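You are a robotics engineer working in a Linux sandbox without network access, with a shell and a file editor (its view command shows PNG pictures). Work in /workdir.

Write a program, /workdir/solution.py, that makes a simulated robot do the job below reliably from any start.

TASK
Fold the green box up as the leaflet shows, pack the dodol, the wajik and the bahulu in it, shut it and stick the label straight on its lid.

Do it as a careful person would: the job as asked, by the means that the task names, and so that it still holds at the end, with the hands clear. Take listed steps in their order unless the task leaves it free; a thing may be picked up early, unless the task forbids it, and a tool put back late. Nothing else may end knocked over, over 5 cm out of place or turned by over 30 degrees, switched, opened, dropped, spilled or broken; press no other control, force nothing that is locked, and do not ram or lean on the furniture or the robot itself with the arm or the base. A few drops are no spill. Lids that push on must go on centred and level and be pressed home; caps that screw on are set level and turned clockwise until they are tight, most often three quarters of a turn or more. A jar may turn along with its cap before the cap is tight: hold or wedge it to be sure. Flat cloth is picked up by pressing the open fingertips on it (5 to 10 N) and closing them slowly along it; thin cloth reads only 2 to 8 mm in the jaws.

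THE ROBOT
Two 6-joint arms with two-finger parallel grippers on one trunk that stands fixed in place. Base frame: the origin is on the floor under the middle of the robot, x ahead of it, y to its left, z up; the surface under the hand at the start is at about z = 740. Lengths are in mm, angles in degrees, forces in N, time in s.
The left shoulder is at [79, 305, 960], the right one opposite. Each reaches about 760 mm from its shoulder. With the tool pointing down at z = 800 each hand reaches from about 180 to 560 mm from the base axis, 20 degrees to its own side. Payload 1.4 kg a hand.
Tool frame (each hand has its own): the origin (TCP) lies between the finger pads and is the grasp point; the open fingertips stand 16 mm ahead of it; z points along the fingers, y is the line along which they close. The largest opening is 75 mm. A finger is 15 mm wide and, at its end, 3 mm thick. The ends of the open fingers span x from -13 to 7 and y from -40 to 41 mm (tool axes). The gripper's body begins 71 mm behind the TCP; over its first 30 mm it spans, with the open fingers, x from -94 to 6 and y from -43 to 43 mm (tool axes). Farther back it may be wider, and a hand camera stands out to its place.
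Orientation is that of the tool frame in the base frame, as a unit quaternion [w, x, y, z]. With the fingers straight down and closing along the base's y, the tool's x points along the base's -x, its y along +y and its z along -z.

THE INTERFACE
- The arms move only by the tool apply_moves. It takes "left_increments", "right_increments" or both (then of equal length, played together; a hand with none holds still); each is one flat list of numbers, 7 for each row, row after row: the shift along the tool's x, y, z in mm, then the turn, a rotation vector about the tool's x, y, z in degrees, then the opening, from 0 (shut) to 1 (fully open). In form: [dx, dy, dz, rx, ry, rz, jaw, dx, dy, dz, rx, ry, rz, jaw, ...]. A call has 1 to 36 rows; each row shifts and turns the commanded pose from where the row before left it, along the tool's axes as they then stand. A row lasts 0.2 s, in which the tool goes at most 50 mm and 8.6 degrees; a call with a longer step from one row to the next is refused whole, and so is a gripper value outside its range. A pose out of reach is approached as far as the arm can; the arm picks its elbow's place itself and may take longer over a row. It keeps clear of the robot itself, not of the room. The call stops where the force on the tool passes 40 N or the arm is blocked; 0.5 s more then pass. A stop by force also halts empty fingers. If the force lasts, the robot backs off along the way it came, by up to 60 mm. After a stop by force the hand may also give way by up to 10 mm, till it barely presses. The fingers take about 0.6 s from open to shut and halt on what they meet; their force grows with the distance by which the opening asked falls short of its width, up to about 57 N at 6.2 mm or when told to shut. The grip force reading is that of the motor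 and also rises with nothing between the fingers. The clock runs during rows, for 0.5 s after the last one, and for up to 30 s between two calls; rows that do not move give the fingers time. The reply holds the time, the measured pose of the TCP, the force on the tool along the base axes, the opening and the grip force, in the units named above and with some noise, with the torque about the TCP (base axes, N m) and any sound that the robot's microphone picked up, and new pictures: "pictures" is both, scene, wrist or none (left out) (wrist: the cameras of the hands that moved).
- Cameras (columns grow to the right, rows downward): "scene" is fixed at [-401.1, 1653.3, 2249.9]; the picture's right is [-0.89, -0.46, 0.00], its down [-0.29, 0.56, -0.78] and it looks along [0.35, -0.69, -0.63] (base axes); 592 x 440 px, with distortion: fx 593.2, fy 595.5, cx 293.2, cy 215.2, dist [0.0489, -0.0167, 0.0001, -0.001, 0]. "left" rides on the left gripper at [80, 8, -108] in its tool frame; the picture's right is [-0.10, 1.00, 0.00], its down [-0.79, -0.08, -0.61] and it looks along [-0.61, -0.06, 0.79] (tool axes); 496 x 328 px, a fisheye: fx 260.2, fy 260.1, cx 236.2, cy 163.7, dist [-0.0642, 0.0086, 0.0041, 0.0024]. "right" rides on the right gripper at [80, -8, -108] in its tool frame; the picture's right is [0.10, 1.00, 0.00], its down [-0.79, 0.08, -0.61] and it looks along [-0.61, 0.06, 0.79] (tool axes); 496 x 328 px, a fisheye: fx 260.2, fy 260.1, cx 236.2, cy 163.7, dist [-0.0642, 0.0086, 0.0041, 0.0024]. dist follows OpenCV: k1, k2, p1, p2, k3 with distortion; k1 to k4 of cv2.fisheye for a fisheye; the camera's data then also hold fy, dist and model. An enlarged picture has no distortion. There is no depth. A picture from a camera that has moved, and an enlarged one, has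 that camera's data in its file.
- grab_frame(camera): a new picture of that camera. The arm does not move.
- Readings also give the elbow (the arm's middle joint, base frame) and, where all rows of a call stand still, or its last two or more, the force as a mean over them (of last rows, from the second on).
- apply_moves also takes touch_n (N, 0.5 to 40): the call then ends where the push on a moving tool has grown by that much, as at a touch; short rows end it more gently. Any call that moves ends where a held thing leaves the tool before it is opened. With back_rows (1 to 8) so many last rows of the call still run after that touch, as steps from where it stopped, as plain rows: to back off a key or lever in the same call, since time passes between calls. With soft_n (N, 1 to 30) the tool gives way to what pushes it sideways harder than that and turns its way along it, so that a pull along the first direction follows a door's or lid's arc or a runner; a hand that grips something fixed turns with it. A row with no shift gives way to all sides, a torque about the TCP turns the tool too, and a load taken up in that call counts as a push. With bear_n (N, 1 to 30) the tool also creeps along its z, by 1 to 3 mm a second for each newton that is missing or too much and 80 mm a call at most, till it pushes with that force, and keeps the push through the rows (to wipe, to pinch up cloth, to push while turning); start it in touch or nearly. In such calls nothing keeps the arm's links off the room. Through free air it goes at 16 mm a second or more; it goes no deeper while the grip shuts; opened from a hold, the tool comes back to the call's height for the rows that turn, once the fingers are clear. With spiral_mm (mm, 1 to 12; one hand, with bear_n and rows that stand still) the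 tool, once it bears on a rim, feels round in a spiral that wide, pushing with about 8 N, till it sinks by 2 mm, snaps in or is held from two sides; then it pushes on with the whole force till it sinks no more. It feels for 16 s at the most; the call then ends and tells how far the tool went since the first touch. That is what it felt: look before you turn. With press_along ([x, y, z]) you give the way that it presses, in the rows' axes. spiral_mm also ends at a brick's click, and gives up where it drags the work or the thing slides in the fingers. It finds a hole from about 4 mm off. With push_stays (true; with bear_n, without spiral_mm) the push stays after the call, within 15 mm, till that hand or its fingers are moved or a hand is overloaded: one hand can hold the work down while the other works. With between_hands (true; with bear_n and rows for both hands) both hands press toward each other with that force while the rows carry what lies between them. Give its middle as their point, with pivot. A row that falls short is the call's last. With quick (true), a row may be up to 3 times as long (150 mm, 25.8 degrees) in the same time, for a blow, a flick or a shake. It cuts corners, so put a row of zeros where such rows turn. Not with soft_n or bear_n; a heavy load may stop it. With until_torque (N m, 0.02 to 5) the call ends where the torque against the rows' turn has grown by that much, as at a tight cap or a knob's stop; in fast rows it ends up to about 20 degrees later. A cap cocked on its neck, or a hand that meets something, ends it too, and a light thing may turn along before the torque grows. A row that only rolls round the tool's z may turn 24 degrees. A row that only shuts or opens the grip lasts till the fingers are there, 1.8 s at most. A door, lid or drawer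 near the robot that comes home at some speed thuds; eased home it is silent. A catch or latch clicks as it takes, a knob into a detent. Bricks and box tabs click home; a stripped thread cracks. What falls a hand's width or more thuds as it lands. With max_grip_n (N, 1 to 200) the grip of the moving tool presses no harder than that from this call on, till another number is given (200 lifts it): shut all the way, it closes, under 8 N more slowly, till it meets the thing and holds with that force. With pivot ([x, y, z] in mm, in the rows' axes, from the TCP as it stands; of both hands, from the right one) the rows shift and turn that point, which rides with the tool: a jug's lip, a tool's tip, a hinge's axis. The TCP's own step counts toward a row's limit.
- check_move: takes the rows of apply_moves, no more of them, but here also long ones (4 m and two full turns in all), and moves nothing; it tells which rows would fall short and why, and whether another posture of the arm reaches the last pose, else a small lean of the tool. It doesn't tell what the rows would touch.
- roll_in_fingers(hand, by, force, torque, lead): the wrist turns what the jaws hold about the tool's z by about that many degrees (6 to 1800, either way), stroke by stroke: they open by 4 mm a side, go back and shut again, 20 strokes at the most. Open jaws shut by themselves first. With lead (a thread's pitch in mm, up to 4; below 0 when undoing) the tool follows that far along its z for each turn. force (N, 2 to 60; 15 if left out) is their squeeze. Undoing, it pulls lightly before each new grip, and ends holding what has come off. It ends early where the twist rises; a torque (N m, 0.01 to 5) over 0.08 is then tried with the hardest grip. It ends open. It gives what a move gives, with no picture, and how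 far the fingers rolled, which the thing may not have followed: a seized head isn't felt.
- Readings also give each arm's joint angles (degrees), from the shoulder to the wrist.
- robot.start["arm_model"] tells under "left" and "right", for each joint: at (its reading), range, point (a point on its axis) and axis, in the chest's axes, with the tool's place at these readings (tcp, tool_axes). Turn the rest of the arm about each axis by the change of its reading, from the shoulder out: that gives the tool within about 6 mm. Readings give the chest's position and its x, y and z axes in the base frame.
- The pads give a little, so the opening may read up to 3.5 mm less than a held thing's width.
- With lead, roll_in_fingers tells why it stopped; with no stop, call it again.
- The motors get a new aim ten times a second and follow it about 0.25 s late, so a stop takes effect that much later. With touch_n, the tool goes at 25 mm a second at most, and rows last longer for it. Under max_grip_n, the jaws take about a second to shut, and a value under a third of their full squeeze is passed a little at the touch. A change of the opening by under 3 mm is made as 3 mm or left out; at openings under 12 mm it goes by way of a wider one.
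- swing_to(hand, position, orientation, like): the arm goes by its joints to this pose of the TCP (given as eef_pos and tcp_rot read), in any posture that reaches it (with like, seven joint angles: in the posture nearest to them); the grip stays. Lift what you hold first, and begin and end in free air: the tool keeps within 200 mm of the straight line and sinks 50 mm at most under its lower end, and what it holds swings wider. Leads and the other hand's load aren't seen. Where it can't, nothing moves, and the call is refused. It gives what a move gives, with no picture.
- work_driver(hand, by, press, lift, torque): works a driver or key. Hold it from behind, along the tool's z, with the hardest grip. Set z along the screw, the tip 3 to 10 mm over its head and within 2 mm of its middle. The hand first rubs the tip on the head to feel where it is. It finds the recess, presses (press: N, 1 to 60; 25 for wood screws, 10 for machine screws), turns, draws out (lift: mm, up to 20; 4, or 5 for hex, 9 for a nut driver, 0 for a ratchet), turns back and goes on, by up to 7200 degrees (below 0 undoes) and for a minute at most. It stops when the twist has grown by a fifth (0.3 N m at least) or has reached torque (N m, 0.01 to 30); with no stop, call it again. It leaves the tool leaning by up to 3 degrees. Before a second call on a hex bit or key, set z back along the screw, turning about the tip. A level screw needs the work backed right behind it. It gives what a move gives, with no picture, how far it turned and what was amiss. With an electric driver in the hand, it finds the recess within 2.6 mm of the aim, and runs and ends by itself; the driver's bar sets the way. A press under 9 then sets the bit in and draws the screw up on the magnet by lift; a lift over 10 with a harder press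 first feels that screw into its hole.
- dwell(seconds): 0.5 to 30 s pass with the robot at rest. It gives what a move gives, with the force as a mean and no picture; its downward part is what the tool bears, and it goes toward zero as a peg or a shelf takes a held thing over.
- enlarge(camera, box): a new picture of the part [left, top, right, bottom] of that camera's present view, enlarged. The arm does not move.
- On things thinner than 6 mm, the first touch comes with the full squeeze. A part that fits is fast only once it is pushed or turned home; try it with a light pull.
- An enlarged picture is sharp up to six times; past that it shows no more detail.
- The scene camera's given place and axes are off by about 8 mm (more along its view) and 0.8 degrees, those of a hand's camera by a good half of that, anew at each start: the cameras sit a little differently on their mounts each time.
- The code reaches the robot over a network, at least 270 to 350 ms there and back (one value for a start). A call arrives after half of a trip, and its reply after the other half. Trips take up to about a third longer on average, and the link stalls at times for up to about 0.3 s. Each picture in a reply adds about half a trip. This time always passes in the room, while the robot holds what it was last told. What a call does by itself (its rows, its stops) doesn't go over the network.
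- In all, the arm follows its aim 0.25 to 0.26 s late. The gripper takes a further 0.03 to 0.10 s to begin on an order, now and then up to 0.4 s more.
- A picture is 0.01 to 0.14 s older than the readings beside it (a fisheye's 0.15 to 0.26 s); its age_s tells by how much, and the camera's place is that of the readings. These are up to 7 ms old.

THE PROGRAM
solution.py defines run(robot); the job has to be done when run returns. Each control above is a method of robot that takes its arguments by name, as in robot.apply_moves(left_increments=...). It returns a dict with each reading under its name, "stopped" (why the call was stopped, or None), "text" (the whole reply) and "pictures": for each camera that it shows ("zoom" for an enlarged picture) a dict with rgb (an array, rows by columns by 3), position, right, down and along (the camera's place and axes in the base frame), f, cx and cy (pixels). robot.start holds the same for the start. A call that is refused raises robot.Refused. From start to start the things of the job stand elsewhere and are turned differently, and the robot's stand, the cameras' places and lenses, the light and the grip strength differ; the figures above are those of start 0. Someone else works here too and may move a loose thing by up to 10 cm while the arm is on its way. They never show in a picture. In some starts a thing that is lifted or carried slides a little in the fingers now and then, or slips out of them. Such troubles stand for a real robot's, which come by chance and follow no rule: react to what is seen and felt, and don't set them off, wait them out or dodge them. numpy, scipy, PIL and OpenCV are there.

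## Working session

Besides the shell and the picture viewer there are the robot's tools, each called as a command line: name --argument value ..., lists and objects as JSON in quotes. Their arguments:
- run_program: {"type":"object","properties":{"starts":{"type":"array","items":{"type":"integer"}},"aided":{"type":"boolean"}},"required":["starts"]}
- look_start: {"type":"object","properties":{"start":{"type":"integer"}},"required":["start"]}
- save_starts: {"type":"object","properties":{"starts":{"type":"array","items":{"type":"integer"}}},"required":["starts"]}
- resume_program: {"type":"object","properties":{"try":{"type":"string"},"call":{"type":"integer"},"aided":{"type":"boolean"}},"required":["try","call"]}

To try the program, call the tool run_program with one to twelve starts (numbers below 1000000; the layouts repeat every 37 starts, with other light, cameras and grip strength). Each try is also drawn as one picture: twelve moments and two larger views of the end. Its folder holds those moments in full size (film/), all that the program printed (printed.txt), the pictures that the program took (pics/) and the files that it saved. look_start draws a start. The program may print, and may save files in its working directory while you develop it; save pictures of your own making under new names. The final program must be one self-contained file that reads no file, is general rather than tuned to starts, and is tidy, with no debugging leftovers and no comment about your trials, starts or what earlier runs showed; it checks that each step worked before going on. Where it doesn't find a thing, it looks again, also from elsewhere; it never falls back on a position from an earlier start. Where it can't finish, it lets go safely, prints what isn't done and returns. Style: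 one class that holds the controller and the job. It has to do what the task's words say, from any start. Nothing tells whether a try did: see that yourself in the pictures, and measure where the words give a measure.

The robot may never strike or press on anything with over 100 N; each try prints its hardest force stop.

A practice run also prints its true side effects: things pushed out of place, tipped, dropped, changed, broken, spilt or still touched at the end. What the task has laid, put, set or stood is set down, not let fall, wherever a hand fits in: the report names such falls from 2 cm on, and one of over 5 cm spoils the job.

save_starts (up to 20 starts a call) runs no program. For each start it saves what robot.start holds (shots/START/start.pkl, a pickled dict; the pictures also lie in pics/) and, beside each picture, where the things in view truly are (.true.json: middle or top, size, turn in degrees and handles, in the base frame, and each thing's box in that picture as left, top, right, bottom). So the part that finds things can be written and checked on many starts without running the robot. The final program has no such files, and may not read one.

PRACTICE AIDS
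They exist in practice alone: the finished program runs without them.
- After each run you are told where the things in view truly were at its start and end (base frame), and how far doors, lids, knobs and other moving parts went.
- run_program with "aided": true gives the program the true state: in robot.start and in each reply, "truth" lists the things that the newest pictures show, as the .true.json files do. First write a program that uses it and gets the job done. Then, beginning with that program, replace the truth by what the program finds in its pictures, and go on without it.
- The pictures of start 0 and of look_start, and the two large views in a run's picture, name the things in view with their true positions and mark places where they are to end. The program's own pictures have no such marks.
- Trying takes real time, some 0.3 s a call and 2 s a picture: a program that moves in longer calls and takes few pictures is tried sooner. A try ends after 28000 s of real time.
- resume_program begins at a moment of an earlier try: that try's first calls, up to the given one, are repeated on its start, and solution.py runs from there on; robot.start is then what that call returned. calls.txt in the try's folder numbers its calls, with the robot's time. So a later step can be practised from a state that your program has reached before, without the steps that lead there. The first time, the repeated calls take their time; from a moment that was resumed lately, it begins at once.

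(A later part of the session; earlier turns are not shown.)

```bash
cd /workdir; ./sq.sh 047_start27 200 | tail -42; cut -c1-60 v/out.txt | tail -28 | head -0; awk '{print $1, $NF}' v/out.txt | tail -26 | tr '\n' ';'
```

```text
249 fold front from 56 to 95 l [419 -75 -142] ~| front=36(36)
274 fold front from 56 to 95 l [428 -76 -142] c118 | front=46(47)
295 fold front from 90 to 142 r [425 -73 -142] ~| front=83(83)
337 lever right inner r [426 -73 -142] c139 | ri=20(20)
371 slide by front l [431 -74 -143] to [443 12 -159] c151 | front=84(83)
400 lift the lid r [445 4 -159] ~| back=52(51)
448 push back r [446 1 -158] NONE c181 | back=83(85) rbe=0(-5)
508 push right back ear r [447 7 -158] c195 | rbe=72(75)
564 push right front ear r [447 8 -157] !SNAG the step would fall short: row 1 (row 1: the arm would meet the o | rfe=-1(-1)
587 push right front ear r [447 6 -157] !SNAG the step would fall short: row 1, 2 (row 1: the arm would meet th | rfe=-0(-1)
607 push right front ear r [446 7 -157] !SNAG the step would fall short: row 1 (row 1: the arm would meet the o | rfe=-0(-1) ri=24(20)
629 push right front ear r [445 7 -157] c238 | rfe=74(76) rbe=72(75)
677 slide by front l [448 5 -158] to [402 -38 -118] c249 | front=79(83) li=40(44) rbe=72(75)
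709 push left back ear l [413 -39 -118] c261 | lbe=74(78)
764 push left front ear l [412 -38 -117] c280 | lfe=77(76) lw=-4(0)
819 raise left l [412 -38 -117] ~| front=74(79) lbe=78(94) lo=50(51) li=46(40) lw=-5(0) rbe=80(75)
866 slide by front l [413 -33 -117] to [417 -27 -141] c310 | front=83(83) li=47(40) lw=-5(0) rbe=80(75)
881 push lid r [417 -22 -141] c321 | lid=15(12) lbe=82(78) li=46(40)
931 slide by front r [417 -24 -140] to [417 55 -140] c332 | front=83(83) lid=15(11) lbe=82(78) li=46(40)
949 roll left l [419 46 -141] c343 ~!STOPPED stopped in row 4 (left hand): the arm was blocked (hand on som !STOPPED stopped in row 4 (left hand): the arm was blocked (hand on som !STOPPED
1192 slide by front r [430 40 -143] to [429 40 -135] NONE c426 | front=91(91) rbe=76(60)
1204 fold right inner from 84 to 95 r [428 43 -135] ~| rbe=76(61) ri=44(43)
1224 raise right r [433 52 -134] c446 !STOPPED right hand out of reach, approached as far as the arm can row  !SNAG the arm stopped: right hand out of reach, approached as far as th | rbe=58(68) ro=9(
1269 slide by right inner r [441 65 -135] to [421 65 -119] c465 | rt=2(19) ri=61(43)
1285 raise right r [423 69 -119] c477 NONE | rfe=73(84) rbe=69(84) ro=46(48) rt=2(19) ri=62(25)
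1327 roll right r [422 69 -120] c495 NONE NONE | ro=47(48) rt=10(47) ri=64(25)
1385 roll right r [423 66 -116] c519 | front=78(83) back=79(84) rbe=81(76) ro=47(46) rt=2(55) ri=68(17)
1428 slide by front r [430 64 -113] to [410 63 -105] c535 | front=83(84) rbe=81(75) rt=10(56) ri=63(18)
1439 raise right r [414 62 -106] c545 | front=84(71) rbe=81(75) ro=38(34) rt=12(49) ri=65(14) !SNAG NOSTEP | front=81(71) rbe=80(75) rt=7(49) ri=59(14)
1504 raise right r [416 80 -106] c571 | rfe=71(74) ro=33(32) rt=7(50) ri=55(15) !SNAG NOSTEP | rt=8(50) ri=57(15)
1565 raise right r [420 106 -105] c596 | ro=32(33) rt=9(50) ri=57(15) !SNAG NOSTEP | rt=10(50) ri=58(15)
1629 raise right r [423 131 -105] c622 | ro=31(31) rt=10(51) ri=58(16)
1671 slide by front l [426 157 -104] to [386 175 -96] c636 | front=82(84) rfe=76(73) ro=29(19) rt=11(51) ri=59(16)
1683 raise right r [396 173 -97] c647 | rfe=74(79) ro=46(90) rt=9(61) ri=56(-8)
1723 roll right r [393 169 -98] c663 !STOPPED stopped in row 1 (right hand): the arm was blocked; the comman !STOPPED stopped in row 1 (right hand): the arm was blocked; the comman !STOPPED stopped in
2047 put the dodol l [391 173 -95] c788
2087 put the dodol l [391 173 -94] | rfe=79(90) rbe=78(90) rt=81(70) ri=100(107) c818 | rfe=79(90) rbe=78(90) rt=81(70) ri=100(107) !SNAG the wajik is not in the fingers NONE | tuck=4(14) rfe=79(90) r
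2298 put the wajik l [388 156 -95] NONE c913 | tuck=9(15) rfe=79(90) rbe=78(89) rt=81(70) ri=100(107)
2354 put the wajik l [386 156 -94] c944 | tuck=10(15) rfe=79(90) rbe=78(89) rt=80(70) ri=100(107)
2384 make room l [406 150 -94] c958 | tuck=10(15) rfe=79(90) rbe=78(89) rt=79(70) ri=99(107)
2424 make room l [411 152 -94] c975 | tuck=10(15) rfe=79(90) rbe=75(89) rt=78(70) ri=99(107)
2476 put the bahulu l [411 153 -94] c1005 | rfe=79(90) rbe=73(89) rt=78(70) ri=100(106)
0 done;1 done;2 done;3 done;4 done;5 done;6 done;7 done;8 done;9 done;10 done;12 done;13 done;14 done;15 done;16 done;17 done;18 done;19 done;20 done;21 done;22 done;23 done;24 done;25 done;26 done;
```

```bash
cd /workdir; ./sq.sh 047_start34 220 | tail -24; echo; ./sq.sh 047_start112 220 | tail -30; echo; ./sq.sh 047_start122 260 | tail -12
```

```text
291 slide by front l [428 48 -20] to [382 70 -60] c116 | front=83(84)
306 lever right inner r [379 72 -60] c124 | ri=25(24)
352 slide by front l [376 77 -61] to [390 41 -37] c136 | front=84(84)
364 lift the lid l [391 43 -37] !SNAG the step would fall short: row 26 (row 26: the arm would meet the | back=1(-0)
383 lift the lid l [393 43 -37] ~| back=55(56)
434 slide by front l [391 41 -36] to [438 -22 -20] c167 | front=84(84) back=49(51) lbe=10(0)
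446 push back l [433 -9 -20] NONE c177 | back=55(56) tuck=8(2) lbe=10(0)
514 slide by front l [414 -47 -32] to [454 -27 -32] c189 | front=84(84) back=50(51) tuck=8(2) lbe=9(0)
547 slide by front r [449 -32 -31] to [437 -16 -15] c197 | front=84(84) back=47(49) tuck=8(2) lbe=9(0)
561 push back l [440 -17 -16] NONE c209 | back=83(84) tuck=-35(-39) lbe=9(-4)
630 push left back ear l [443 -18 -16] !SNAG the box is not as it was | lbe=-1(-4)
661 push left back ear l [441 -21 -17] c230 | lbe=73(76)
712 push left front ear l [443 -20 -16] !SNAG the step would fall short: row 1 (row 1: the arm would meet the o !STOPPED left hand out of reach, approached as far as the arm can row 1 | lfe=-1(-1)
742 push left front ear l [440 -19 -16] !SNAG the step would fall short: row 1, 2, 3 (row 1: the arm would meet !STOPPED left hand out of reach, approached as far as the arm can row 3 | lfe=-1(-1)
767 push left front ear r [443 -20 -16] c267 | lfe=-3(1)
832 push left front ear l [463 -3 -28] c281 | lfe=76(80) lbe=72(76)
896 slide by front l [460 -4 -28] to [395 60 -60] c292 | front=84(84) lbe=72(76)
909 push right back ear r [395 53 -60] c302 | lfe=77(80) rbe=79(78) rw=-5(0)
955 push right front ear r [395 51 -60] c317 | lfe=77(80) rfe=72(71) rw=-5(0)
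997 fold left inner from 84 to 95 l [397 50 -60] c328 | lfe=75(79) li=39(37) rbe=81(78)
1017 raise left l [395 42 -61] c340 | lfe=77(80) lbe=74(96) lo=46(51) li=40(33)
1068 slide by front l [396 44 -61] to [399 40 -45] c354 | front=87(84) li=40(33)
1080 slide by front l [399 42 -45] to [387 -1 -13] c361 | front=85(84) li=40(33)
1097 push lid l [387 6 -13] c371 | front=-4(84) lid=15(13) lo=44(47) li=38(33) !SNAG NOSTEP | front=-4(84) li=39(33) !SNAG NOSTEP | front=-4(84) li=38(33) !SNAG NOSTEP | front=-4(84) li=38(33) !SNAG NOSTEP | front=-4(84)

416 lift the lid l [314 74 -62] ~| back=53(-0) tuck=10(6)
451 push back l [314 77 -62] c170 | back=82(81) lbe=-0(-6)
502 push right back ear r [309 76 -61] c183 | rbe=77(76) rw=-5(0)
556 push right front ear r [310 73 -60] c197 | rfe=73(72) rw=-3(0)
600 slide by front l [309 72 -60] to [307 79 -84] c208 | front=82(83)
625 push left back ear l [307 80 -84] c218 | lbe=74(74) lw=11(26) rw=0(4)
678 push left front ear l [313 71 -87] c233 | lfe=59(61)
731 push left front ear l [315 72 -87] c246 | lfe=72(73)
784 slide by front l [314 72 -87] to [335 74 -95] c258 | front=83(83) lw=30(26)
796 fold left inner from 56 to 112 l [331 73 -96] ~| li=54(55) rfe=69(72) rbe=79(76)
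822 slide by front l [326 57 -96] to [346 97 -96] c276 | front=82(83)
843 raise left l [346 94 -96] c286 | lfe=69(76) lbe=75(92) lo=50(50) li=54(50) lw=31(26) rfe=68(72)
893 slide by front l [343 95 -96] to [345 82 -120] c300 | front=83(83) lfe=69(78) lo=49(44) li=54(50) lw=31(26) rfe=68(72)
907 push lid r [342 86 -119] !STOPPED left hand out of reach, approached as far as the arm can row 2 !SNAG the arm stopped: left hand out of reach, approached as far as the | lid=-1(-1) lfe=69(78) rfe=68(72)
934 slide by front l [342 83 -119] to [383 125 -127] c317 | front=83(83) rfe=68(72)
956 push lid r [381 124 -127] c328 | back=78(83) lid=20(13) rfe=68(72) !SNAG NOSTEP | back=77(83) lid=19(13)
1005 roll left l [380 125 -127] c345 ~| lid=15(11) lo=51(52) lt=10(3) li=68(76)
1082 slide by front l [389 120 -139] to [391 142 -147] c368 | front=82(83) back=64(66) lt=10(3) li=69(76) rbe=79(76)
1096 roll left l [393 138 -148] c378 | back=61(66) lfe=79(97) lo=65(68) lt=34(4) li=64(81) lw=63(71) rbe=81(76) | front=78(83) back=63(66) lo=51(52) lt=10(1) li=60(65) rbe=79(76)
1144 slide by front l [383 148 -141] to [385 130 -149] c397 | front=82(83) back=64(66) lo=47(51) li=61(64) rbe=80(76) !SNAG NOSTEP | lo=47(51) li=61(64)
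1174 roll left l [385 134 -149] c411 | back=62(66) lbe=76(80) lo=68(73) lt=34(2) li=65(75) rbe=80(76) | front=78(83) back=62(66) lo=55(73) lt=10(3) li=68(74) rbe=79(76)
1232 slide by front l [359 145 -138] to [381 147 -146] c430 | front=83(83) back=66(67) li=62(66) !SNAG NOSTEP | !SNAG NOSTEP |
1256 roll left l [379 147 -146] c447 | back=61(67) lfe=84(125) lo=63(67) lt=34(4) li=59(85)
1305 slide by front l [377 154 -145] to [372 149 -129] c461 | front=82(83) back=65(66) lo=63(66) lt=34(4) li=59(67) !SNAG NOSTEP | lo=62(66) lt=33(4) li=20(67)
1326 slide by front l [369 154 -128] to [367 152 -120] c472 | front=82(83) back=67(68) lo=62(66) lt=33(4) li=20(67) !SNAG NOSTEP | lt=36(4) li=24(67)
1351 roll left l [364 157 -121] !SNAG the box is not as it was | lo=44(48) lt=35(1) li=37(67) rbe=79(76) !SNAG NOSTEP | lo=44(48) lt=35(1) li=37(67) !SNAG no step can be done with the box where it 
1376 roll left l [365 155 -121] c499 ~!STOPPED stopped in row 6 (left hand): the held thing left the tool; th ~|
1542 push lid r [355 161 -118] c556 NONE NONE | lid=12(12) lfe=89(79) li=68(74) ri=27(22) !SNAG NOSTEP | lfe=89(79) li=68(74) ri=27(22)
1620 slide by front r [310 168 -118] to [331 169 -126] c576 | front=82(83) li=67(74) ri=27(22)
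1641 roll left l [328 169 -126] !SNAG the step would fall short: row 1, 2, 3, 4, 5, 6, 7, 8, 9, 10, 11, | lo=47(48) lt=34(30) li=72(74) ri=27(22)

1497 slide by front r [420 89 -109] to [420 89 -93] c602
1519 bend left wing at -18 l [414 87 -93] c613 | lw=92(91)
1567 bend right wing at -18 r [415 87 -92] c627 | rw=91(93)
1611 slide by front r [413 89 -93] to [433 109 -117] c641
1631 fold the tuck r [423 101 -116] NONE c648 | tuck=52(54)
1682 slide by front r [424 100 -116] to [384 80 -116] c658
1702 shut the lid r [388 82 -115] c665 | lid=20(16)
1755 shut the lid r [364 102 -114] c690 | lid=89(91)
1798 press the lid home l [361 101 -114] c716 | lid=89(91) tuck=94(88)
1862 lay the label r [360 102 -114] c744 !SNAG the label can't be found !SNAG the label can't be found
2061 lay the label r [358 101 -115] c896 !SNAG the label can't be found !SNAG the label can't be found | lid=88(91) !SNAG the label can't be found | lid=88(91) !SNAG the label can't be found | lid=88(91) !SNAG the label can't be found | lid=88(91) !SNAG the
2476 lay the label r [359 103 -114] c1215 !STOPPED right hand out of reach, approached as far as the arm can row  !SNAG the arm stopped: right hand out of reach, approached as far as th !STOPPED right hand out of reach, approached as far as the arm can row  | 
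```

```bash
cd /workdir; grep -n "push lid by" -A26 runs/047_start34/out.txt | cut -c1-210 | head -40; tail -12 runs/047_start34/out.txt | cut -c1-200; grep -n "def look" -A40 src/20_vision.py; grep -n "def fit_box" -A75 src/20_vision.py
```

```text
233:=== push lid by left t=1097.8 cost -50 along [-0.  -7.7 -6.4] box [387.5   6.4 -13.7] 
234-  look left [367] hits 383 0.76 misfit 7 place [387.8   6.5 -13.5]  li=38(33)~2.4 0.7s
235-[371] over t=1120.9 | l tip[  2.6  14.5 143. ] err[1.8 3.4 1.8] F[0.2 1.9 2.6] w0.0 g39 | r tip[143.2  -3.1   3.6] err[-4.9  1.7  3.5] F[ 0.9 -0.8 19.1] w0.0 g41 B398,4,741,-14,0 bw=92.6 llw=1.1 l=24.2 rbe=
236-[374] leave t=1132.3 | l tip[  0.7 156.1 185.6] err[ 0.7  0.  -1.6] F[-1.6 -1.6 -0.3] w0.0 g39 | r tip[142.8  -3.4   3.6] err[-5.3  1.4  3.4] F[ 0.1 -1.1 19.3] w0.0 g40 B398,4,741,-14,0 bw=85.6 fw=84.1 l=13
237-  look left [376] hits 243 0.82 misfit 11 place [388.3   5.1 -13.3] NEW front=-4(84)~2.5 lid=15(13)~1.6 lo=44(47)~1.0 li=38(33)~2.4 2.7s
238-   INSPECT True {'front': (-4, 84)}
239-steps 31 fold
240-SNAG no step can be done with the box where it is
241-  look left [380] hits 239 0.85 misfit 7 place [388.4   5.2 -13.3] NEW front=-4(84)~2.5 li=39(33)~2.4 0.3s
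242-   INSPECT True {'front': (-4, 84)}
243-steps 32 fold
244-SNAG no step can be done with the box where it is
245-  look left [383] hits 250 0.84 misfit 8 place [387.3   4.1 -13.4] NEW front=-4(84)~2.5 li=38(33)~2.4 0.3s
246-   INSPECT True {'front': (-4, 84)}
247-steps 33 fold
248-SNAG no step can be done with the box where it is
249-  look left [386] hits 250 0.84 misfit 3 place [387.8   3.7 -13.4] NEW front=-4(84)~2.5 li=38(33)~2.4 0.4s
250-   INSPECT True {'front': (-4, 84)}
251-steps 34 fold
252-SNAG no step can be done with the box where it is
253-  look left [389] hits 246 0.83 misfit 3 place [387.9   3.6 -13.3] NEW front=-4(84)~2.5 li=38(33)~2.4 0.3s
254-   INSPECT True {'front': (-4, 84)}
255-steps 35 fold
256-SNAG no step can be done with the box where it is
257-  look left [392] hits 250 0.84 misfit 3 place [387.5   3.3 -13.2] NEW front=-4(84)~2.5 li=39(33)~2.4 0.3s
258-   INSPECT True {'front': (-4, 84)}
259-steps 36 fold
  look left [507] hits 248 0.83 misfit 1 place [386.5   2.8 -13. ] NEW front=-4(84)~2.5 lo=44(47)~1.0 lt=-6(-0)~2.4 li=43(33)~2.3 0.7s
   INSPECT True {'front': (-4, 84)}
steps 74 fold
SNAG no step can be done with the box where it is
  look left [510] hits 246 0.83 misfit 0 place [386.8   2.2 -13.1] NEW front=-4(84)~2.5 lo=44(47)~1.2 lt=-6(-0)~2.4 li=43(33)~2.4 0.4s
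   INSPECT True {'front': (-4, 84)}
steps 75 fold
SNAG no step can be done with the box where it is
  look left [513] hits 247 0.83 misfit 0 place [386.7   2.2 -13.1] NEW front=-4(84)~2.5 lo=43(47)~1.0 lt=-6(-0)~2.4 li=43(33)~2.3 0.7s
   INSPECT True {'front': (-4, 84)}
END Snag('fold')
[517] end t=1334.5 B398,5,742,-13,0 bw=85.4 fw=84.1 lbe=81.9 liw=33.3 llw=1.1 low=47.1 l=13.4 tf=-39.2
253:    def look_errors(self, looks):
254-        """How far the model is off at some looks of one hand, its slopes, and the unknowns that these belong to."""
255-        h, size = looks[0].hand, len(ARM_MEAN)
256-        many = SimpleNamespace(hand=h, **{k: np.array([getattr(look, k) for look in looks])
257-                                          for k in ("q", "eye", "place")})
258-        places = np.array(self.box_places)[many.place]
259-
260-        def error(d):
261-            return six(inv(planar(*(places + d[size:]).T) @ many.eye) @ self.eye(many, self.arms[h].learnt + d[:size]))
262-
263-        off = error(np.zeros(size + 3))
264-        slopes = np.stack([(error(d * 0.01) - off) * 100 for d in np.eye(size + 3)], -1)
265-        return off, slopes, [np.r_[np.arange(size) + HANDS.index(h) * size, 2 * size + 3 * k + np.arange(3)]
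266-                             for k in many.place]
267-
268-    def remember(self, view, fit):
269-        """Keeps what a fit tells about the camera's pose over the box, and learns from it."""
270-        soften = np.linalg.inv(np.eye(6) + fit.normal * LOOK_NOISE ** 2)
271-        look = SimpleNamespace(hand=view.hand, q=view.q, eye=fit.eye, place=len(self.box_places) - 1,
272-                               normal=soften @ fit.normal, pull=soften @ fit.pull)
273-        if self.looks and not self.touched:
274-            off, slope, index = (v[0] for v in self.look_errors([look]))
275-            noise = np.linalg.inv(look.normal + 1e-4 * np.eye(6))
276-            off = off - noise @ look.pull
277-            self.touched = off @ np.linalg.solve(slope @ self.doubt[np.ix_(index, index)] @ slope.T + noise, off) > 60
278-        if self.touched:
279-            place = self.eye(view) @ inv(fit.eye)
280-            self.box_places.append(np.r_[place[:2, 3], heading(place)])
281-            look.place, self.touched = look.place + 1, False
282-        self.looks.append(look)
283-        self.adjust()
284-
285-    def adjust(self, rounds=2):
286-        """Finds the arms' errors and the box's places that agree best with all the looks."""
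287-        size = len(ARM_MEAN)
288-        for _ in range(rounds):
289-            normal = np.diag(np.r_[np.zeros(2 * size), np.full(3 * len(self.box_places), 1e-3)])
290-            pull = np.zeros(len(normal))
291-            for i, (h, a) in enumerate(self.arms.items()):
292-                own = np.arange(size) + i * size
293-                normal[np.ix_(own, own)] += a.weight
--
310:    def look(self, h, view=None, guesses=({},)):
311-        """Looks at the box and updates its place and its creases. Returns the fit if the box was seen."""
312-        view, fits = view or self.shoot(h), []
313-        known = sum(look.hand == h for look in self.looks) > 4
314-        fine, wide = (6, 4, 3, 2, 2), (20, 16, 12, 8, 5, 3, 2, 2)
315-
316-        def starts():
317-            if known:
318-                yield self.box, guesses, (3, 1, 0.5, 2), fine if len(guesses) == 1 else wide[2:]
319-            if self.box_places:
320-                yield self.box, guesses, (15, 4, 0.7, 3) if known else (20, 5, 4, 20), wide
321-            for guess in guesses[:2]:
322-                for place in [] if any(fit.share > 0.6 for fit in fits) else self.spot_box(view, guess):
323-                    yield place, [guess], (20, 6, 0.7, 3) if known else (25, 6, 4, 20), wide
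324-
325-        for place, shapes, spread, reaches in starts():
326-            fits += [self.fit_box(view, inv(place) @ self.eye(view), guess, spread, reaches) for guess in shapes]
327-            if self.box_places and any(fit.share > 0.7 and fit.stray < 25 for fit in fits):
328-                break
329-        fit = max(fits, key=lambda fit: fit.score, default=None)
330-        if fit and known and 0.45 < fit.share < 0.87 and self.angles["back"] > 40:
331-            fits = [self.fit_box(view, shift(aside) @ fit.eye, shape, (3, 1, 0.5, 2), fine[1:])
332-                    for aside in (8 * X, -8 * X, 6 * Y, -6 * Y) for shape in [fit.angles, fit.guess][:1 + (fit.angles["lid"] > 12)]]
333-            fit = max(fit, *fits, key=lambda fit: fit.score)
334-        for name, doubt in self.unsure.items() if fit and known else ():
335-            hits, share = (fit.carried[name], 0.7) if fit.stray > 20 else (fit.seen[name], 0.5 * (doubt > 2))
336-            if "top" not in name and hits.sum() < share * len(hits) - 2:
337-                fit = self.scan(view, fit, name)
338-        if fit is None or fit.hits < 50 or fit.share < 0.45:
339-            return None
340-        for name, doubt in fit.doubt.items():
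341-            self.angles[name], self.unsure[name] = fit.angles[name], min(self.unsure[name], max(1.5 * doubt, 1.0))
342-        self.remember(view, fit)
343-        return fit
344-
345-    def vantages(self, h, target, far=(190, 290), count=500, tilt=32, high=0.27):
346-        """Free poses in which a hand's camera looks down on a point, and how far the arm has to go for each."""
347-        a = self.arms[h]
348-        turns = (spin(self.random.uniform(-tilt, tilt, (count, 3)) * (1, 1, 0), 1.0)
349-                 @ spin(Z, self.random.uniform(-180, 180, count)) @ spin(Y, 180))
350-        goals = placed(turns, target, carry(a.mount, unit((0, -high, 1)) * self.random.uniform(*far, (count, 1))))
156:    def fit_box(self, view, eye, guess, spread, reaches):
157-        """Fits the camera's pose (box frame) and the creases to a view.
158-
159-        spread: how far the box (shift, yaw) and the camera (turn, shift) may be off.
160-        """
161-        names, free = list(self.panels), self.unsure
162-        columns = [names.index(name) for name in free]
163-        prior = np.r_[spread[0], spread[0], spread[1], [spread[2]] * 3, [spread[3]] * 3, list(free.values())] ** -2.0
164-        x, start = np.zeros(len(prior)), eye
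165-
166-        def state():
167-            return (inv(planar(*x[:3], 0)) @ start @ motion(x[3:9]),
168-                    {name: guess.get(name, self.angles[name]) + d for name, d in zip(free, x[9:])})
169-
170-        for reach in reaches:
171-            eye, angles = state()
172-            e = self.find_edges(view, eye, angles, reach)
173-            good = e.strength > 0.14
174-            index, points, across, off = e.index[good], e.points[good], e.across[good], e.off[good]
175-            local = carry(inv(eye), points)
176-            slope = np.stack([dot(project(view.camera, local + d * 0.1) - project(view.camera, local), across) * 10
177-                              for d in np.eye(3)], -1)
178-            in_box = slope @ eye[:3, :3].T
179-            parts = [in_box[:, :2], np.radians(np.cross(points, in_box)[:, 2:]),
180-                     -np.radians(np.cross(local, slope)), -slope]
181-            for name, column in zip(free, columns):
182-                panel, place = self.panels[name], e.poses[column]
183-                parts.append((np.radians(np.cross(points - carry(place, panel.hinge), in_box) @ (place[:3, :3] @ panel.axis))
184-                              * self.moved_by[self.edges.panel[index], column])[:, None])
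185-            jacobian, change = np.hstack(parts), np.zeros(len(x))
186-            trust = np.clip(e.strength[good] / 0.5, 0.25, 1) ** 2 * np.where(self.edges.crease[index] > 0, 0.3, 1)
187-            for scale in (reach, reach / 2, reach / 3, reach / 4, reach / 4):
188-                weight = trust / (1 + ((off - jacobian @ change) / scale) ** 2) ** 2 / max(1, reach / 2) ** 2
189-                normal, pull = jacobian.T @ (jacobian * weight[:, None]), jacobian.T @ (weight * off)
190-                change = np.linalg.solve(normal + np.diag(prior), pull - prior * x)
191-            x = x + change
192-        eye, angles = state()
193-        normal, pull = normal[3:, 3:], pull[3:] - normal[3:] @ change
194-        creases = np.linalg.inv(normal[6:, 6:] + np.diag(prior[9:]))
195-        hit = np.zeros(len(e.index), bool)
196-        hit[good] = abs(off - jacobian @ change) < 1.3
197-        doubt = np.diag(np.linalg.inv(jacobian.T @ (jacobian * weight[:, None]) + np.diag(prior))) ** 0.5
198-        stray = self.stray(view, eye, angles)
199-        return SimpleNamespace(
200-            eye=eye, guess=guess, angles=angles, stray=stray, doubt=dict(zip(free, doubt[9:])),
201-            carried={name: hit[self.moved_by[self.edges.panel[e.index], k]] for k, name in enumerate(names)},
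202-            hits=hit.sum(), share=hit.mean() if len(hit) else 0.0, score=hit.sum() - 0.7 * ((~hit).sum() + stray),
203-            seen={name: hit[(self.edges.panel[e.index] == k) & (self.edges.crease[e.index] == 0)] for k, name in enumerate(names)},
204-            normal=normal[:6, :6] - normal[:6, 6:] @ creases @ normal[6:, :6],
205-            pull=pull[:6] - normal[:6, 6:] @ creases @ (pull[6:] - prior[9:] * x[9:]))
206-
207-    def scan(self, view, fit, name):
208-        """Tries a crease at all its angles, and fits the box anew with the best one."""
209-        def score(angle):
210-            e = self.find_edges(view, fit.eye, {**fit.angles, name: angle}, 3)
211-            return (1.7 * (e.strength > 0.14) * np.exp(-(e.off / 2.2) ** 2) - 0.7).sum() - 0.7 * self.stray(view, fit.eye, {**fit.angles, name: angle})
212-
213-        best = max(range(-24, 94, 3) if name == "lid" else range(-45, 115, 3), key=score)
214-        new = self.fit_box(view, fit.eye, {**fit.angles, name: best}, (3, 1, 0.5, 2), (4, 3, 2, 2))
215-        plain = new.seen[name].sum() > max(9, 0.6 * len(new.seen[name])) or new.stray < fit.stray * 0.7 - 8
216-        return new if plain and new.score > fit.score + 8 else fit
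217-
218-    # ---------------------------------------------------------------- learning the arms
219-
220-    def fit_mount(self, view):
221-        """Finds how the camera sits on the open hand, from the fingers' outline."""
222-        h = view.hand
223-        a = self.arms[h]
224-        points, ways = (np.vstack(v) * (1, SIDE[h], 1) for v in zip(*(dotted(np.array(line, float), 2.5)
225-                                                                     for line in GRIPPER_OUTLINE)))
226-        image = view.rgb[..., 1]
227-        dark = np.median(image[-38:-13, 170:330])
228-        x, prior = np.zeros(6), ARM_SPREAD[12:18] ** -2.0
229-
230-        def pixels(x, ahead=0.0):
231-            return project(view.camera, carry(inv(a.mount @ motion(x)), points + ways * ahead))
```

```bash
cd /workdir; awk '/=== roll left/{f=1} /=== fold right inner from 84/{f=0} f' runs/047_start27/out.txt | grep -v "^\[.*\] f" | cut -c1-230 | grep -v "^\[.*wait" | tail -32; grep -n "low=\|liw=" runs/047_start27/out.txt | awk -F'low=' 'NF>1{split($2,a," "); v=int(a[1]/10); if(v!=p) print substr($1,1,40), "low=" a[1]; p=v}' | tail
```

```text
   STOPPED stopped in row 4 (left hand): the arm was blocked (hand on something outside); the commanded pose is now the measured one
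   STOPPED stopped in row 4 (left hand): the arm was blocked (hand on something outside); the commanded pose is now the measured one
   STOPPED stopped in row 4 (left hand): the arm was blocked (hand on something outside); the commanded pose is now the measured one
   STOPPED stopped in row 4 (left hand): the arm was blocked (hand on something outside); the commanded pose is now the measured one
   STOPPED stopped in row 4 (left hand): the arm was blocked (hand on something outside); the commanded pose is now the measured one
   STOPPED stopped in row 1 (left hand): the arm was blocked (hand on something outside); the commanded pose is now the measured one
   STOPPED stopped in row 1 (left hand): the arm was blocked (hand on something outside); the commanded pose is now the measured one
   STOPPED stopped in row 4 (left hand): the arm was blocked (hand on something outside); the commanded pose is now the measured one
   STOPPED stopped in row 4 (left hand): the arm was blocked (hand on something outside); the commanded pose is now the measured one
   STOPPED stopped in row 4 (left hand): the arm was blocked (hand on something outside); the commanded pose is now the measured one
   STOPPED stopped in row 8 (left hand): the held thing left the tool; the commanded pose is now the measured one
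   STOPPED stopped in row 1 (left hand): the arm was blocked (hand on something outside); the commanded pose is now the measured one
   STOPPED stopped in row 1 (left hand): the arm was blocked; the commanded pose is now the measured one
   STOPPED stopped in row 1 (left hand): the arm was blocked (hand on something outside); the commanded pose is now the measured one
   STOPPED stopped in row 1 (left hand): the arm was blocked (hand on something outside); the commanded pose is now the measured one
   STOPPED stopped in row 1 (left hand): the arm was blocked (hand on something outside); the commanded pose is now the measured one
   SOUND heard click, click
   TEXT heard: click, click
TABS roll left clicks 2 t 1179.6
[416] leave t=1182.8 | l tip[-91.5  20.8  86.5] err[ 2.4 -6.4 -8.8] F[-0.3 -0.4 -1.7] w29.9 g0 | r tip[129.5  13.6   4.2] err[-1.1 -3.  -1.4] F[ 2.3  2.  15.8] w69.9 g0 B424,33,741,-143,0 lfe=89.4 liw=100.2 low=89.6 lwt=79.0 rbe=5
  look left [419] hits 181 0.74 misfit 6 place [ 430.2   40.9 -143.1] NEW front=88(83)~0.6 back=86(77)~1.0 rbe=77(60)~2.3 ri=20(17)~2.2 0.5s
   INSPECT True {'right back ear': (77, 60)}
steps 27 fold
   ANCHOR left False [-0.1  0.2 -0.1  0.9  1.  -0.1] 3.7000000000000455
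=== slide by front by right t=1192.9 cost -33 along [  0.   0. -10.] box [ 430.2   40.9 -143.1] to [ 429.7   40.6 -135.1]
   ANCHOR right False [ 0.1  0.1  0.   0.6 -0.7  0.3] 1.099999999999909
  look right [425] NONE 0.5s
[426] pinch t=1200.6 | r tip[ 73.9 -56.1  31.9] err[ 1.9 -2.  -2.8] F[-0.9 -1.3  5.7] w2.0 g50 B422,35,742,-145,0 bw=88.1 fw=90.0 lfe=89.5 l=9.4 rbe=60.4 rfe=75.3 riw=19.3 rwt=-1.2
[428] leave t=1204.8 | r tip[ 74.  -55.7  85. ] err[ 2.  -1.6 -1.9] F[-1.1  0.6 -0.9] w34.2 g0 B420,35,741,-136,0 bw=88.3 fw=90.6 l=9.4 rbe=60.4 rfe=75.3 riw=19.3 rwt=-1.2 tf=4.2
  look right [429] hits 139 0.54 misfit 5 place [ 428.6   43.6 -135.1] NEW front=91(91)~0.9 rbe=76(60)~1.0 2.0s
   INSPECT True {'right back ear': (76, 60)}
steps 28 fold
203:[310] pinch t=876.3 | l tip[-70.1 -5 low=47.2
221:[343] over t=974.5 | l tip[-81.9  30 low=90.3
227:[351] wait10 t=997.0 | l tip[-92.6   low=89.9
240:[361] f-13 t=1019.2 | l tip[-100.9   low=90.4
298:[416] leave t=1182.8 | l tip[-91.5   low=89.6
325:[447] over t=1247.4 | r tip[138.   1 low=90.4
345:[477] pinch t=1305.0 | r tip[164.5   low=89.9
347:[482] leave t=1318.0 | r tip[128.1   low=90.0
369:[525] leave t=1416.2 | r tip[112.    low=4.8
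382:[545] pinch t=1457.1 | r tip[150.6   low=12.4
```

```bash
cd /workdir; sed -n '320,385p' runs/047_start27/out.txt | cut -c1-330 | sed 's/  */ /g'
```

```text
steps 29 fold
=== raise right by right t=1224.5 cost -22 along [ 0. 6.4 -7.7] box [ 433.6 52.9 -134.7] 
 ANCHOR right False [ 0. 0.1 -0. 0.2 -0. 0.1] 3.0
 look right [442] hits 206 0.62 misfit 1 place [ 433.3 52.9 -134.8] 1.4s
[446] pinch t=1243.8 | r tip[171.8 22.9 24.8] err[ 3.7 -3.5 -12.5] F[-0.1 -0.6 0.1] w2.0 g50 | l tip[-91.7 -13.6 40.2] err[ 3.3 0.4 -1.8] F[-0.1 -0.6 10.5] w8.7 g50 B424,42,741,-137,0 lbe=89.5 lfe=89.5 liw=101.6 low=89.9 lwt=78.7 rbe=60.7 rfe=74.9 riw=78.9 row=3.4 rwt=8.3
[447] over t=1247.4 | r tip[138. 16.6 57.6] err[ 42. -5.9 -35.3] F[12. 0.4 -4.6] w2.3 g50 | l tip[-110.6 -20.4 40.4] err[-15.6 -6.4 -1.6] F[-7.3 -1.2 8.1] w9.9 g50 B432,60,748,-136,4 lbe=90.0 lfe=90.0 liw=98.8 low=90.4 lwt=81.6 rbe=63.0 rfe=76.4 riw=59.3 row=16.5 rwt=32.4
 KEY 6.46 times; it has an f, cx and cy of its own 
 STOPPED right hand out of reach, approached as far as the arm can row 1 (row 1: the arm would meet the other arm; short by 20.0 mm and 5.0 degrees)
SNAG the arm stopped: right hand out of reach, approached as far as the arm can: row 1 (row 1: the arm would meet the other arm; short by 20.0 mm and 5.0 degrees)
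 look right [455] hits 168 0.70 misfit 0 place [ 438.8 63.8 -134.9] NEW rbe=58(68)~2.5 ro=9(26)~1.6 rt=2(28)~2.5 ri=59(43)~2.4 1.5s
 INSPECT True {'right inner': (59, 43)}
steps 30 fold
SNAG no step can be done with the box where it is
 look left [460] hits 337 0.79 misfit 1 place [ 441.5 65.6 -135.1] NEW rfe=73(76)~1.1 ro=9(26)~0.6 rt=1(19)~2.4 ri=58(43)~2.6 1.0s
steps 31 fold
=== slide by right inner by right t=1269.3 cost -33 along [ 1.5 0. -9.9] box [ 441.5 65.6 -135.1] to [ 421. 65. -119.1]
 ANCHOR right False [0. 0. 0. 0.4 0. 0.2] 4.2000000000000455
 look right [464] hits 169 0.77 misfit 2 place [ 440.8 65.1 -135.2] rfe=73(76)~1.7 rt=2(19)~2.4 ri=60(43)~2.3 0.4s
[465] pinch t=1281.2 | r tip[162.1 -1.3 34.3] err[-1.1 -1.4 -9.2] F[-1.8 -0.1 -0.7] w2.0 g50 B434,59,742,-137,0 lfe=89.5 liw=105.1 lwt=74.0 rbe=68.0 rfe=75.4 riw=62.2 row=9.7 rwt=26.5
[467] leave t=1285.7 | r tip[155.5 0.9 87.1] err[ 1.1 1. -0.9] F[ 0.2 -0.3 0.2] w34.2 g0 B418,61,741,-121,0 lfe=89.5 liw=105.1 lwt=74.0 rbe=68.0 rfe=75.4 riw=43.0 row=8.8 rwt=19.0
 look right [468] hits 131 0.77 misfit 1 place [ 423.9 69.4 -119.9] NEW rt=2(19)~2.9 ri=61(43)~2.8 0.3s
steps 32 fold
=== raise right by right t=1285.7 cost -61 along [ 1.5 0. -9.9] box [ 423.9 69.4 -119.9] 
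 ANCHOR left False [ 0. 0. 0. -0. -0.2 0.4] 2.2999999999999545
 look right [473] hits 153 0.70 misfit 2 place [ 425. 68.9 -120.1] rt=2(19)~2.5 ri=61(43)~2.4 0.2s
[477] pinch t=1305.0 | r tip[164.5 -2. 34.7] err[ 2.2 -2.8 -9.2] F[-1.7 0.7 0.2] w2.0 g50 | l tip[-93.9 -16.1 38.6] err[ 1.1 -2.1 -3.4] F[-0.3 0.2 8.9] w8.7 g50 B416,60,741,-121,0 lbe=89.5 lfe=89.5 liw=106.4 low=89.9 lwt=73.8 rbe=68.0 rfe=75.4 riw=64.7 row=7.4 rwt=27.3
[478] over t=1308.6 | r tip[98. -3.7 91.6] err[ 5. -1.5 -0.6] F[ 4.8 -0.8 2. ] w2.0 g50 | l tip[-94.5 -16. 38.6] err[ 0.5 -2. -3.4] F[-0.1 -1. 10.9] w8.7 g50 B417,61,742,-121,0 lbe=89.5 lfe=89.5 liw=107.7 low=89.9 lwt=72.5 rbe=88.9 riw=4.1 row=85.4 rwt=11.6
[482] leave t=1318.0 | r tip[128.1 -1.7 131.7] err[ 0.6 0.8 -0.9] F[-0.1 -0.3 -0.4] w34.2 g0 | l tip[-94.5 -16.1 38.5] err[ 0.5 -2.1 -3.5] F[ 0. -1.5 9.2] w8.7 g50 B417,61,741,-122,0 fw=87.4 lbe=89.5 lfe=89.5 liw=107.6 low=90.0 lwt=72.5 riw=24.9 rwt=19.2
 look right [485] NONE 1.4s
 look right [488] hits 226 0.63 misfit 3 place [ 422.7 69.5 -120.4] NEW rfe=73(84)~2.5 rbe=69(84)~2.5 ro=46(48)~1.0 rt=2(19)~2.4 ri=62(25)~2.4 0.8s
 INSPECT True {'right back ear': (69, 84), 'right inner': (62, 25)}
steps 33 fold
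=== roll right by right t=1327.7 cost -58 along [-2.6 7.9 -5.6] box [ 422.7 69.5 -120.4] 
 look right [491] hits 61 0.66 misfit 38 place [ 424.2 70. -120.4] back=90(87)~1.5 rfe=73(84)~2.5 rbe=69(84)~2.5 ro=45(48)~0.8 rt=2(19)~2.5 ri=62(25)~2.6 1.2s
[495] over t=1348.7 | r tip[111.9 71.5 63.4] err[31.5 17.7 -2.3] F[5. 1.7 4.1] w62.1 g0 | l tip[-115.8 -19. 39.1] err[-20.8 -5. -2.9] F[-6.1 -3.1 10. ] w8.7 g50 B437,80,741,-115,0 lbe=90.0 lfe=90.0 liw=106.9 low=90.4 lwt=73.2 rbe=86.5 riw=52.7 rlw=-7.0 row=67.8 rwt=37.4
[497] down t=1352.8 | r tip[101.1 75.3 67.4] err[25.6 21.6 35.3] F[11.6 -2.5 16.2] w40.3 g0 | l tip[-116.6 -18.7 38.9] err[-21.6 -4.7 -3.1] F[-3.8 -2.1 9.5] w9.0 g50 B437,80,741,-115,0 lbe=90.0 lfe=90.0 liw=106.8 low=90.4 lwt=73.4 rbe=85.8 riw=45.6 rlw=-10.2 row=63.1 rwt=69.0
[499] squeeze t=1356.1 | r tip[116.3 72.7 45.9] err[25. 22.6 13.4] F[1.7 3.7 3.7] w0.0 g36 | l tip[-114.6 -18.4 39. ] err[-19.6 -4.4 -3. ] F[-5.5 -2.7 8.7] w8.7 g50 B434,79,741,-117,0 lbe=90.0 lfe=90.0 liw=107.1 low=90.4 lwt=73.0 rbe=76.2 riw=46.3 rlw=-1.2 row=27.4 rwt=78.2
[501] leave t=1359.8 | r tip[108.3 54.3 101.6] err[16.6 4.3 -5.9] F[ 4. 1.2 -1.7] w30.2 g0 | l tip[-109.8 -18.1 39.1] err[-14.8 -4.1 -2.9] F[-4.4 -1.3 9. ] w8.7 g51 B428,76,742,-119,0 lbe=90.0 lfe=90.0 liw=107.9 low=90.4 lwt=72.2 rbe=83.3 riw=26.1 rlw=-1.4 row=51.1 rwt=48.6
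 look right [504] NONE 1.8s
 look right [506] NONE 6.0s
 look left [509] hits 363 0.65 misfit 1 place [ 423.6 64.5 -116.3] NEW ro=47(48)~1.0 rt=10(47)~2.9 ri=64(25)~2.9 1.8s
 look right [511] hits 303 0.60 misfit 12 place [ 423.8 66.5 -116.1] ro=50(48)~0.7 rt=2(47)~2.9 ri=67(25)~2.9 1.1s
 INSPECT True {'left outer': (90, 51), 'left inner': (100, 70)}
steps 34 fold
=== roll right by right t=1385.3 cost -70 along [-3. 6.9 -6.5] box [ 423.8 66.5 -116.1] 
 look right [515] hits 109 0.68 misfit 1 place [ 423.7 66.7 -116. ] rt=2(47)~2.5 ri=68(25)~2.4 0.5s
[519] over t=1405.4 | r tip[158.4 46.7 36.3] err[ 75. 15.5 -25.7] F[10.2 0.4 4.5] w63.2 g4 | l tip[-121.2 1.3 39.6] err[-26.2 1.3 -2.4] F[-4.7 -0.9 3.9] w2.3 g50 B414,15,742,-113,1 lbe=78.2 lfe=61.0 liw=65.2 lwt=30.8 rbe=72.4 rfe=75.7 riw=15.8 row=18.8 rwt=107.8
[521] down t=1409.5 | r tip[161.4 37.6 21. ] err[82.7 6.5 -7.4] F[7.8 2.2 4.9] w40.9 g6 | l tip[-129. 0.3 40.1] err[-34. 0.3 -1.9] F[-5.4 -1. 6. ] w2.3 g50 B414,26,742,-114,1 lbe=78.2 lfe=61.0 liw=63.6 lwt=34.5 rbe=52.3 rfe=75.2 riw=15.6 row=14.6 rwt=103.5
[523] squeeze t=1412.5 | r tip[175.1 32.6 13.4] err[80.6 6.1 -6.7] F[6.8 4.4 5.9] w3.2 g15 | l tip[-134.5 -1.8 39.5] err[-39.5 -1.8 -2.5] F[-6. -1.9 5.1] w2.3 g50 B416,33,742,-114,0 lbe=78.2 lfe=61.0 liw=58.6 lwt=41.0 rbe=59.9 rfe=38.6 riw=6.4 rwt=105.0
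[525] leave t=1416.2 | r tip[112. 32.7 94.3] err[17.2 5.9 -0.8] F[ 1.6 0.7 -0.6] w28.1 g1 | l tip[-131.2 -1.9 39.1] err[-36.2 -1.9 -2.9] F[-5.3 -0.7 7.1] w2.3 g50 B415,29,750,-114,5 lfe=61.1 liw=66.0 low=4.8 lwt=32.8 rbe=86.5 rfe=85.4 riw=-1.7 rlw=-1.3 row=77.9 rwt=39.3
 look right [528] hits 164 0.66 misfit 4 place [ 430. 64.5 -113.9] NEW front=78(83)~0.8 back=79(84)~1.3 rbe=81(76)~7.0 ro=47(46)~1.1 rt=2(55)~3.0 ri=68(17)~12.0 0.5s
 look right [530] hits 232 0.71 misfit 5 place [ 430.7 64.7 -113.5] front=77(83)~0.4 back=78(84)~1.0 rbe=81(76)~7.0 ro=36(34)~0.5 rt=10(56)~2.8 ri=62(18)~2.7 0.8s
 INSPECT True {'left front ear': (90, 69), 'left outer': (90, 18), 'left inner': (100, 72)}
steps 35 fold
=== slide by front by right t=1428.6 cost -33 along [ 0. 0. -10.] box [ 430.7 64.7 -113.5] to [ 410.2 63.3 -105.5]
 look right [534] hits 287 0.67 misfit 9 place [ 431.9 63.9 -113.7] rbe=81(75)~0.9 rt=10(56)~2.4 ri=63(18)~2.6 0.8s
[535] pinch t=1435.5 | r tip[ 72.4 -53.5 32.7] err[ 0.3 -1.3 -0.4] F[ 2.4 -0.3 2. ] w2.0 g50 B425,55,744,-115,2 bw=79.5 fw=87.3 lfe=69.4 l=10.6 rbe=74.8 rfe=77.7 riw=17.8 rlw=-1.3 row=26.8 rwt=55.8
[537] leave t=1439.6 | r tip[ 73.8 -54.1 87.6] err[ 1.8 0. -1.7] F[-0.1 -0. -0.7] w34.2 g0 B408,52,741,-107,0 bw=79.5 fw=83.5 l=10.6 rbe=74.7 rfe=74.2 riw=17.8 rlw=-1.3 row=22.8 rwt=55.8 tf=3.7
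 look right [538] hits 186 0.58 misfit 0 place [ 414.5 62.8 -106.2] NEW front=83(84)~0.4 rbe=81(75)~1.0 rt=10(56)~3.0 ri=63(18)~3.9 2.6s
steps 36 fold
=== raise right by right t=1439.6 cost -58 along [ 3.1 6.4 -7. ] box [ 414.5 62.8 -106.2] 
 look right [541] hits 195 0.73 misfit 2 place [ 415.6 62.3 -106.3] rbe=81(75)~1.4 rt=11(56)~2.4 ri=63(18)~2.5 0.2s
[545] pinch t=1457.1 | r tip[150.6 24. 55.6] err[ 2.5 -3.9 -6.5] F[ 2.1 -0.4 1.1] w2.0 g50 | l tip[-97.8 -25.3 19.1] err[ -2.8 -25.3 -22.9] F[-0.5 0.2 1.7] w0.0 g37 B408,50,742,-108,0 lbe=78.0 lfe=40.4 liw=70.2 low=12.4 lwt=44.9 rbe=74.6 rfe=74.0 riw=25.8 row=20.3 rwt=67.9
[546] over t=1461.1 | r tip[77.7 17. 86. ] err[-13.4 -7.1 -12.7] F[ 1.9 -0.7 -0.5] w2.0 g50 | l tip[-96.5 -31.8 15.2] err[ -1.5 -31.8 -26.8] F[ 0.3 -0.1 0. ] w0.0 g37 B422,122,748,-108,3 bw=79.5 fw=70.6 lbe=78.0 lfe=57.9 rbe=74.6 rfe=74.0 riw=12.2 rlw=-1.3 row=34.1 rwt=47.0
[551] leave t=1471.5 | r tip[126.5 22.4 136.6] err[ 0.7 -1.6 -2.5] F[-0.2 0.1 -1. ] w34.2 g0 | l tip[-97.2 -32.8 14.7] err[ -2.2 -32.8 -27.3] F[-0.2 0.4 0. ] w0.0 g38 B411,71,741,-107,0 fw=70.6 lbe=78.0 lfe=57.9 liw=70.2 low=16.1 lwt=44.9 rbe=74.6 riw=13.9 rlw=-1.3 rwt=48.6
 look right [554] hits 123 0.52 misfit 1 place [ 416. 80.8 -105.6] NEW front=84(71)~1.9 rbe=81(75)~2.5 ro=38(34)~0.9 rt=12(49)~2.5 ri=65(14)~2.4 1.5s
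```

```bash
cd /workdir; ls runs/047_start34/pics | awk -F_ '$1>=372 && $1<=384' | grep png; ls runs/047_start34/pics | tail -4; ./fl.sh 047_start112 'push left back ear' 6 300 | head -8;  ./fl.sh 047_start112 'roll left' 7 330 | head -20; ls runs/047_start122 | grep "^z07[2-9]"; grep -n "peel\|thing label" -A5 runs/047_start122/out.txt | cut -c1-200 | head -40
```

```text
373_right.png
376_left.png
381_left.png
564_left.json
564_left.png
567_left.json
567_left.png
=== push left back ear by left t=625.5 cost -69 along [ 4.7 -0.  -8.8] box [307.9  80.3 -84.3] 
  look left [214] 171 0.69 m4 [307.6  80.8 -84. ]  
[218] over t=657.0 | l tip[-94.4  41.4  27.5] err[-18.1   7.9 -13.7] F[-9.4  0.5  0.4] w0.0 g46 | r tip[122.4 -18.7   4.2] err[ 2.4 -2.7  1.2] F[ 4.  -2.1 22.5] w69.7 g0 B315,73,745,-86,2
[222] leave t=672.9 | l tip[-154.9   36.1   95.2] err[-0.4  1.5 -1.8] F[ 0.3  0.7 -0.5] w0.0 g45 | r tip[122.8 -17.6   3.8] err[ 2.8 -1.6  0.8] F[ 2.2 -1.8 21.6] w69.6 g0 B318,73,741,-88,0
  look left [225] 210 0.62 m2 [313.9  71.4 -87.5] NEW(74)~0.8 lw=11(26)~4.3 rw=0(4)~1.1
   INSPECT True {'left wing': (11, 26)}
=== roll left by left t=1005.8 cost -57 along [ 2.6  7.9 -5.6] box [ 380.5  125.1 -127.7] 
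  look left [341] 86 0.77 m8 [ 379.2  124.8 -127.5]  back=78(83)~1.3 lid=19(13)~1.6 lt=-4(-0)~2.4
[345] over t=1031.0 | l tip[-93.1  45.5  69. ] err[-12.1   5.9   3.9] F[-0.8  0.6  0.9] w61.7 g1 | r tip[124.  -15.9   4.1] err[4.  0.1 1.1] F[ 1.2 -0.8 20.2] w69.9 g0 B389,110,741,-133,0
   STOPPED stopped in row 12 (left hand): the held thing left the tool; the commanded pose is now the measured one
[348] down t=1036.6 | l tip[-97.2  67.5  68.9] err[-21.1  27.7  37.4] F[ 1.8 -1.9 10.7] w39.5 g0 | r tip[127.3 -11.5   3.9] err[7.3 4.5 0.9] F[ 3.1  0.  19.9] w70.0 g0 B394,108,741,-139,0
[350] squeeze t=1039.9 | l tip[-116.5   63.8   64.5] err[-24.6  28.1  32.5] F[-1.7  2.6  4.2] w0.0 g41 | r tip[127.4 -11.6   3.9] err[7.4 4.4 0.9] F[ 1.8 -1.3 19.1] w70.0 g0 B394,108,741,-139,0
[352] leave t=1043.7 | l tip[-97.5  30.2 101.6] err[-5.5 -5.2 -5.3] F[-0.2 -0.2 -1.4] w29.7 g0 | r tip[127.4 -11.7   3.9] err[7.4 4.3 0.9] F[ 2.4 -1.  20.2] w70.0 g0 B394,108,741,-139,0
z0735.png
z0740.png
z0748.png
z0750.png
28:   thing label far 999 at [ 248.5 -274. ] -84 off [ 1.8 -3.8] -0.1
29-   thing feeder far 999 at [ 288.2 -269.8] -84 off [ 2.4 -7.1] -0.1
30-steps 1 fold
31-=== lever tuck by right t=101.2 cost -28 along [-1.4 -0.5 -9.9] box [ 366.1  139.4 -170.9] 
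32-   KEY every row is in reach 
33-  look right [43] hits 174 0.82 misfit 3 place [ 366.2  139.6 -170.9]   0.2s
--
323:   thing label far 999 at [ 248.5 -274. ] -84 off [ 1.8 -3.8] -0.1
324-   thing feeder far 999 at [ 288.2 -269.8] -84 off [ 2.4 -7.1] -0.1
325-   thing bahulu far 307 at [440.5 400.4] 96 off [-3.3  4.4] -0.2
326-   thing wajik far 326 at [214.1 344.2] 28 off [-0.6 -6.6] -0.4
327-   thing dodol far 0 at [439.6 120.1] -110 off [-0.3 -6.9] -0.7
328-steps 35 wajik
--
354:   thing label far 999 at [ 248.5 -274. ] -84 off [ 1.8 -3.8] -0.1
355-   thing feeder far 999 at [ 288.2 -269.8] -84 off [ 2.4 -7.1] -0.1
356-   thing bahulu far 316 at [439.9 398.7] 96 off [-1.8  3.6] -0.2
357-   thing dodol far 0 at [439.  120.1] -110 off [-0.4 -6.3] -0.7
358-   thing wajik far 0 at [419.6  53.6] -110 off [ 0.  -5.7] 0.3
359-steps 38 bahulu
--
382:   thing label far 999 at [ 248.5 -274. ] -84 off [ 1.8 -3.8] -0.1
383-   thing feeder far 999 at [ 288.2 -269.8] -84 off [ 2.4 -7.1] -0.1
384-   thing dodol far 0 at [446.1 138. ] -109 off [-3.4 -3.6] 3.5
385-   thing wajik far 0 at [414.8  36.7] -109 off [ 1.1 -3.3] -3.6
386-   thing bahulu far 0 at [432.6  86.7] -109 off [-0.6  1.2] -0.4
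387-steps 41 snug
```

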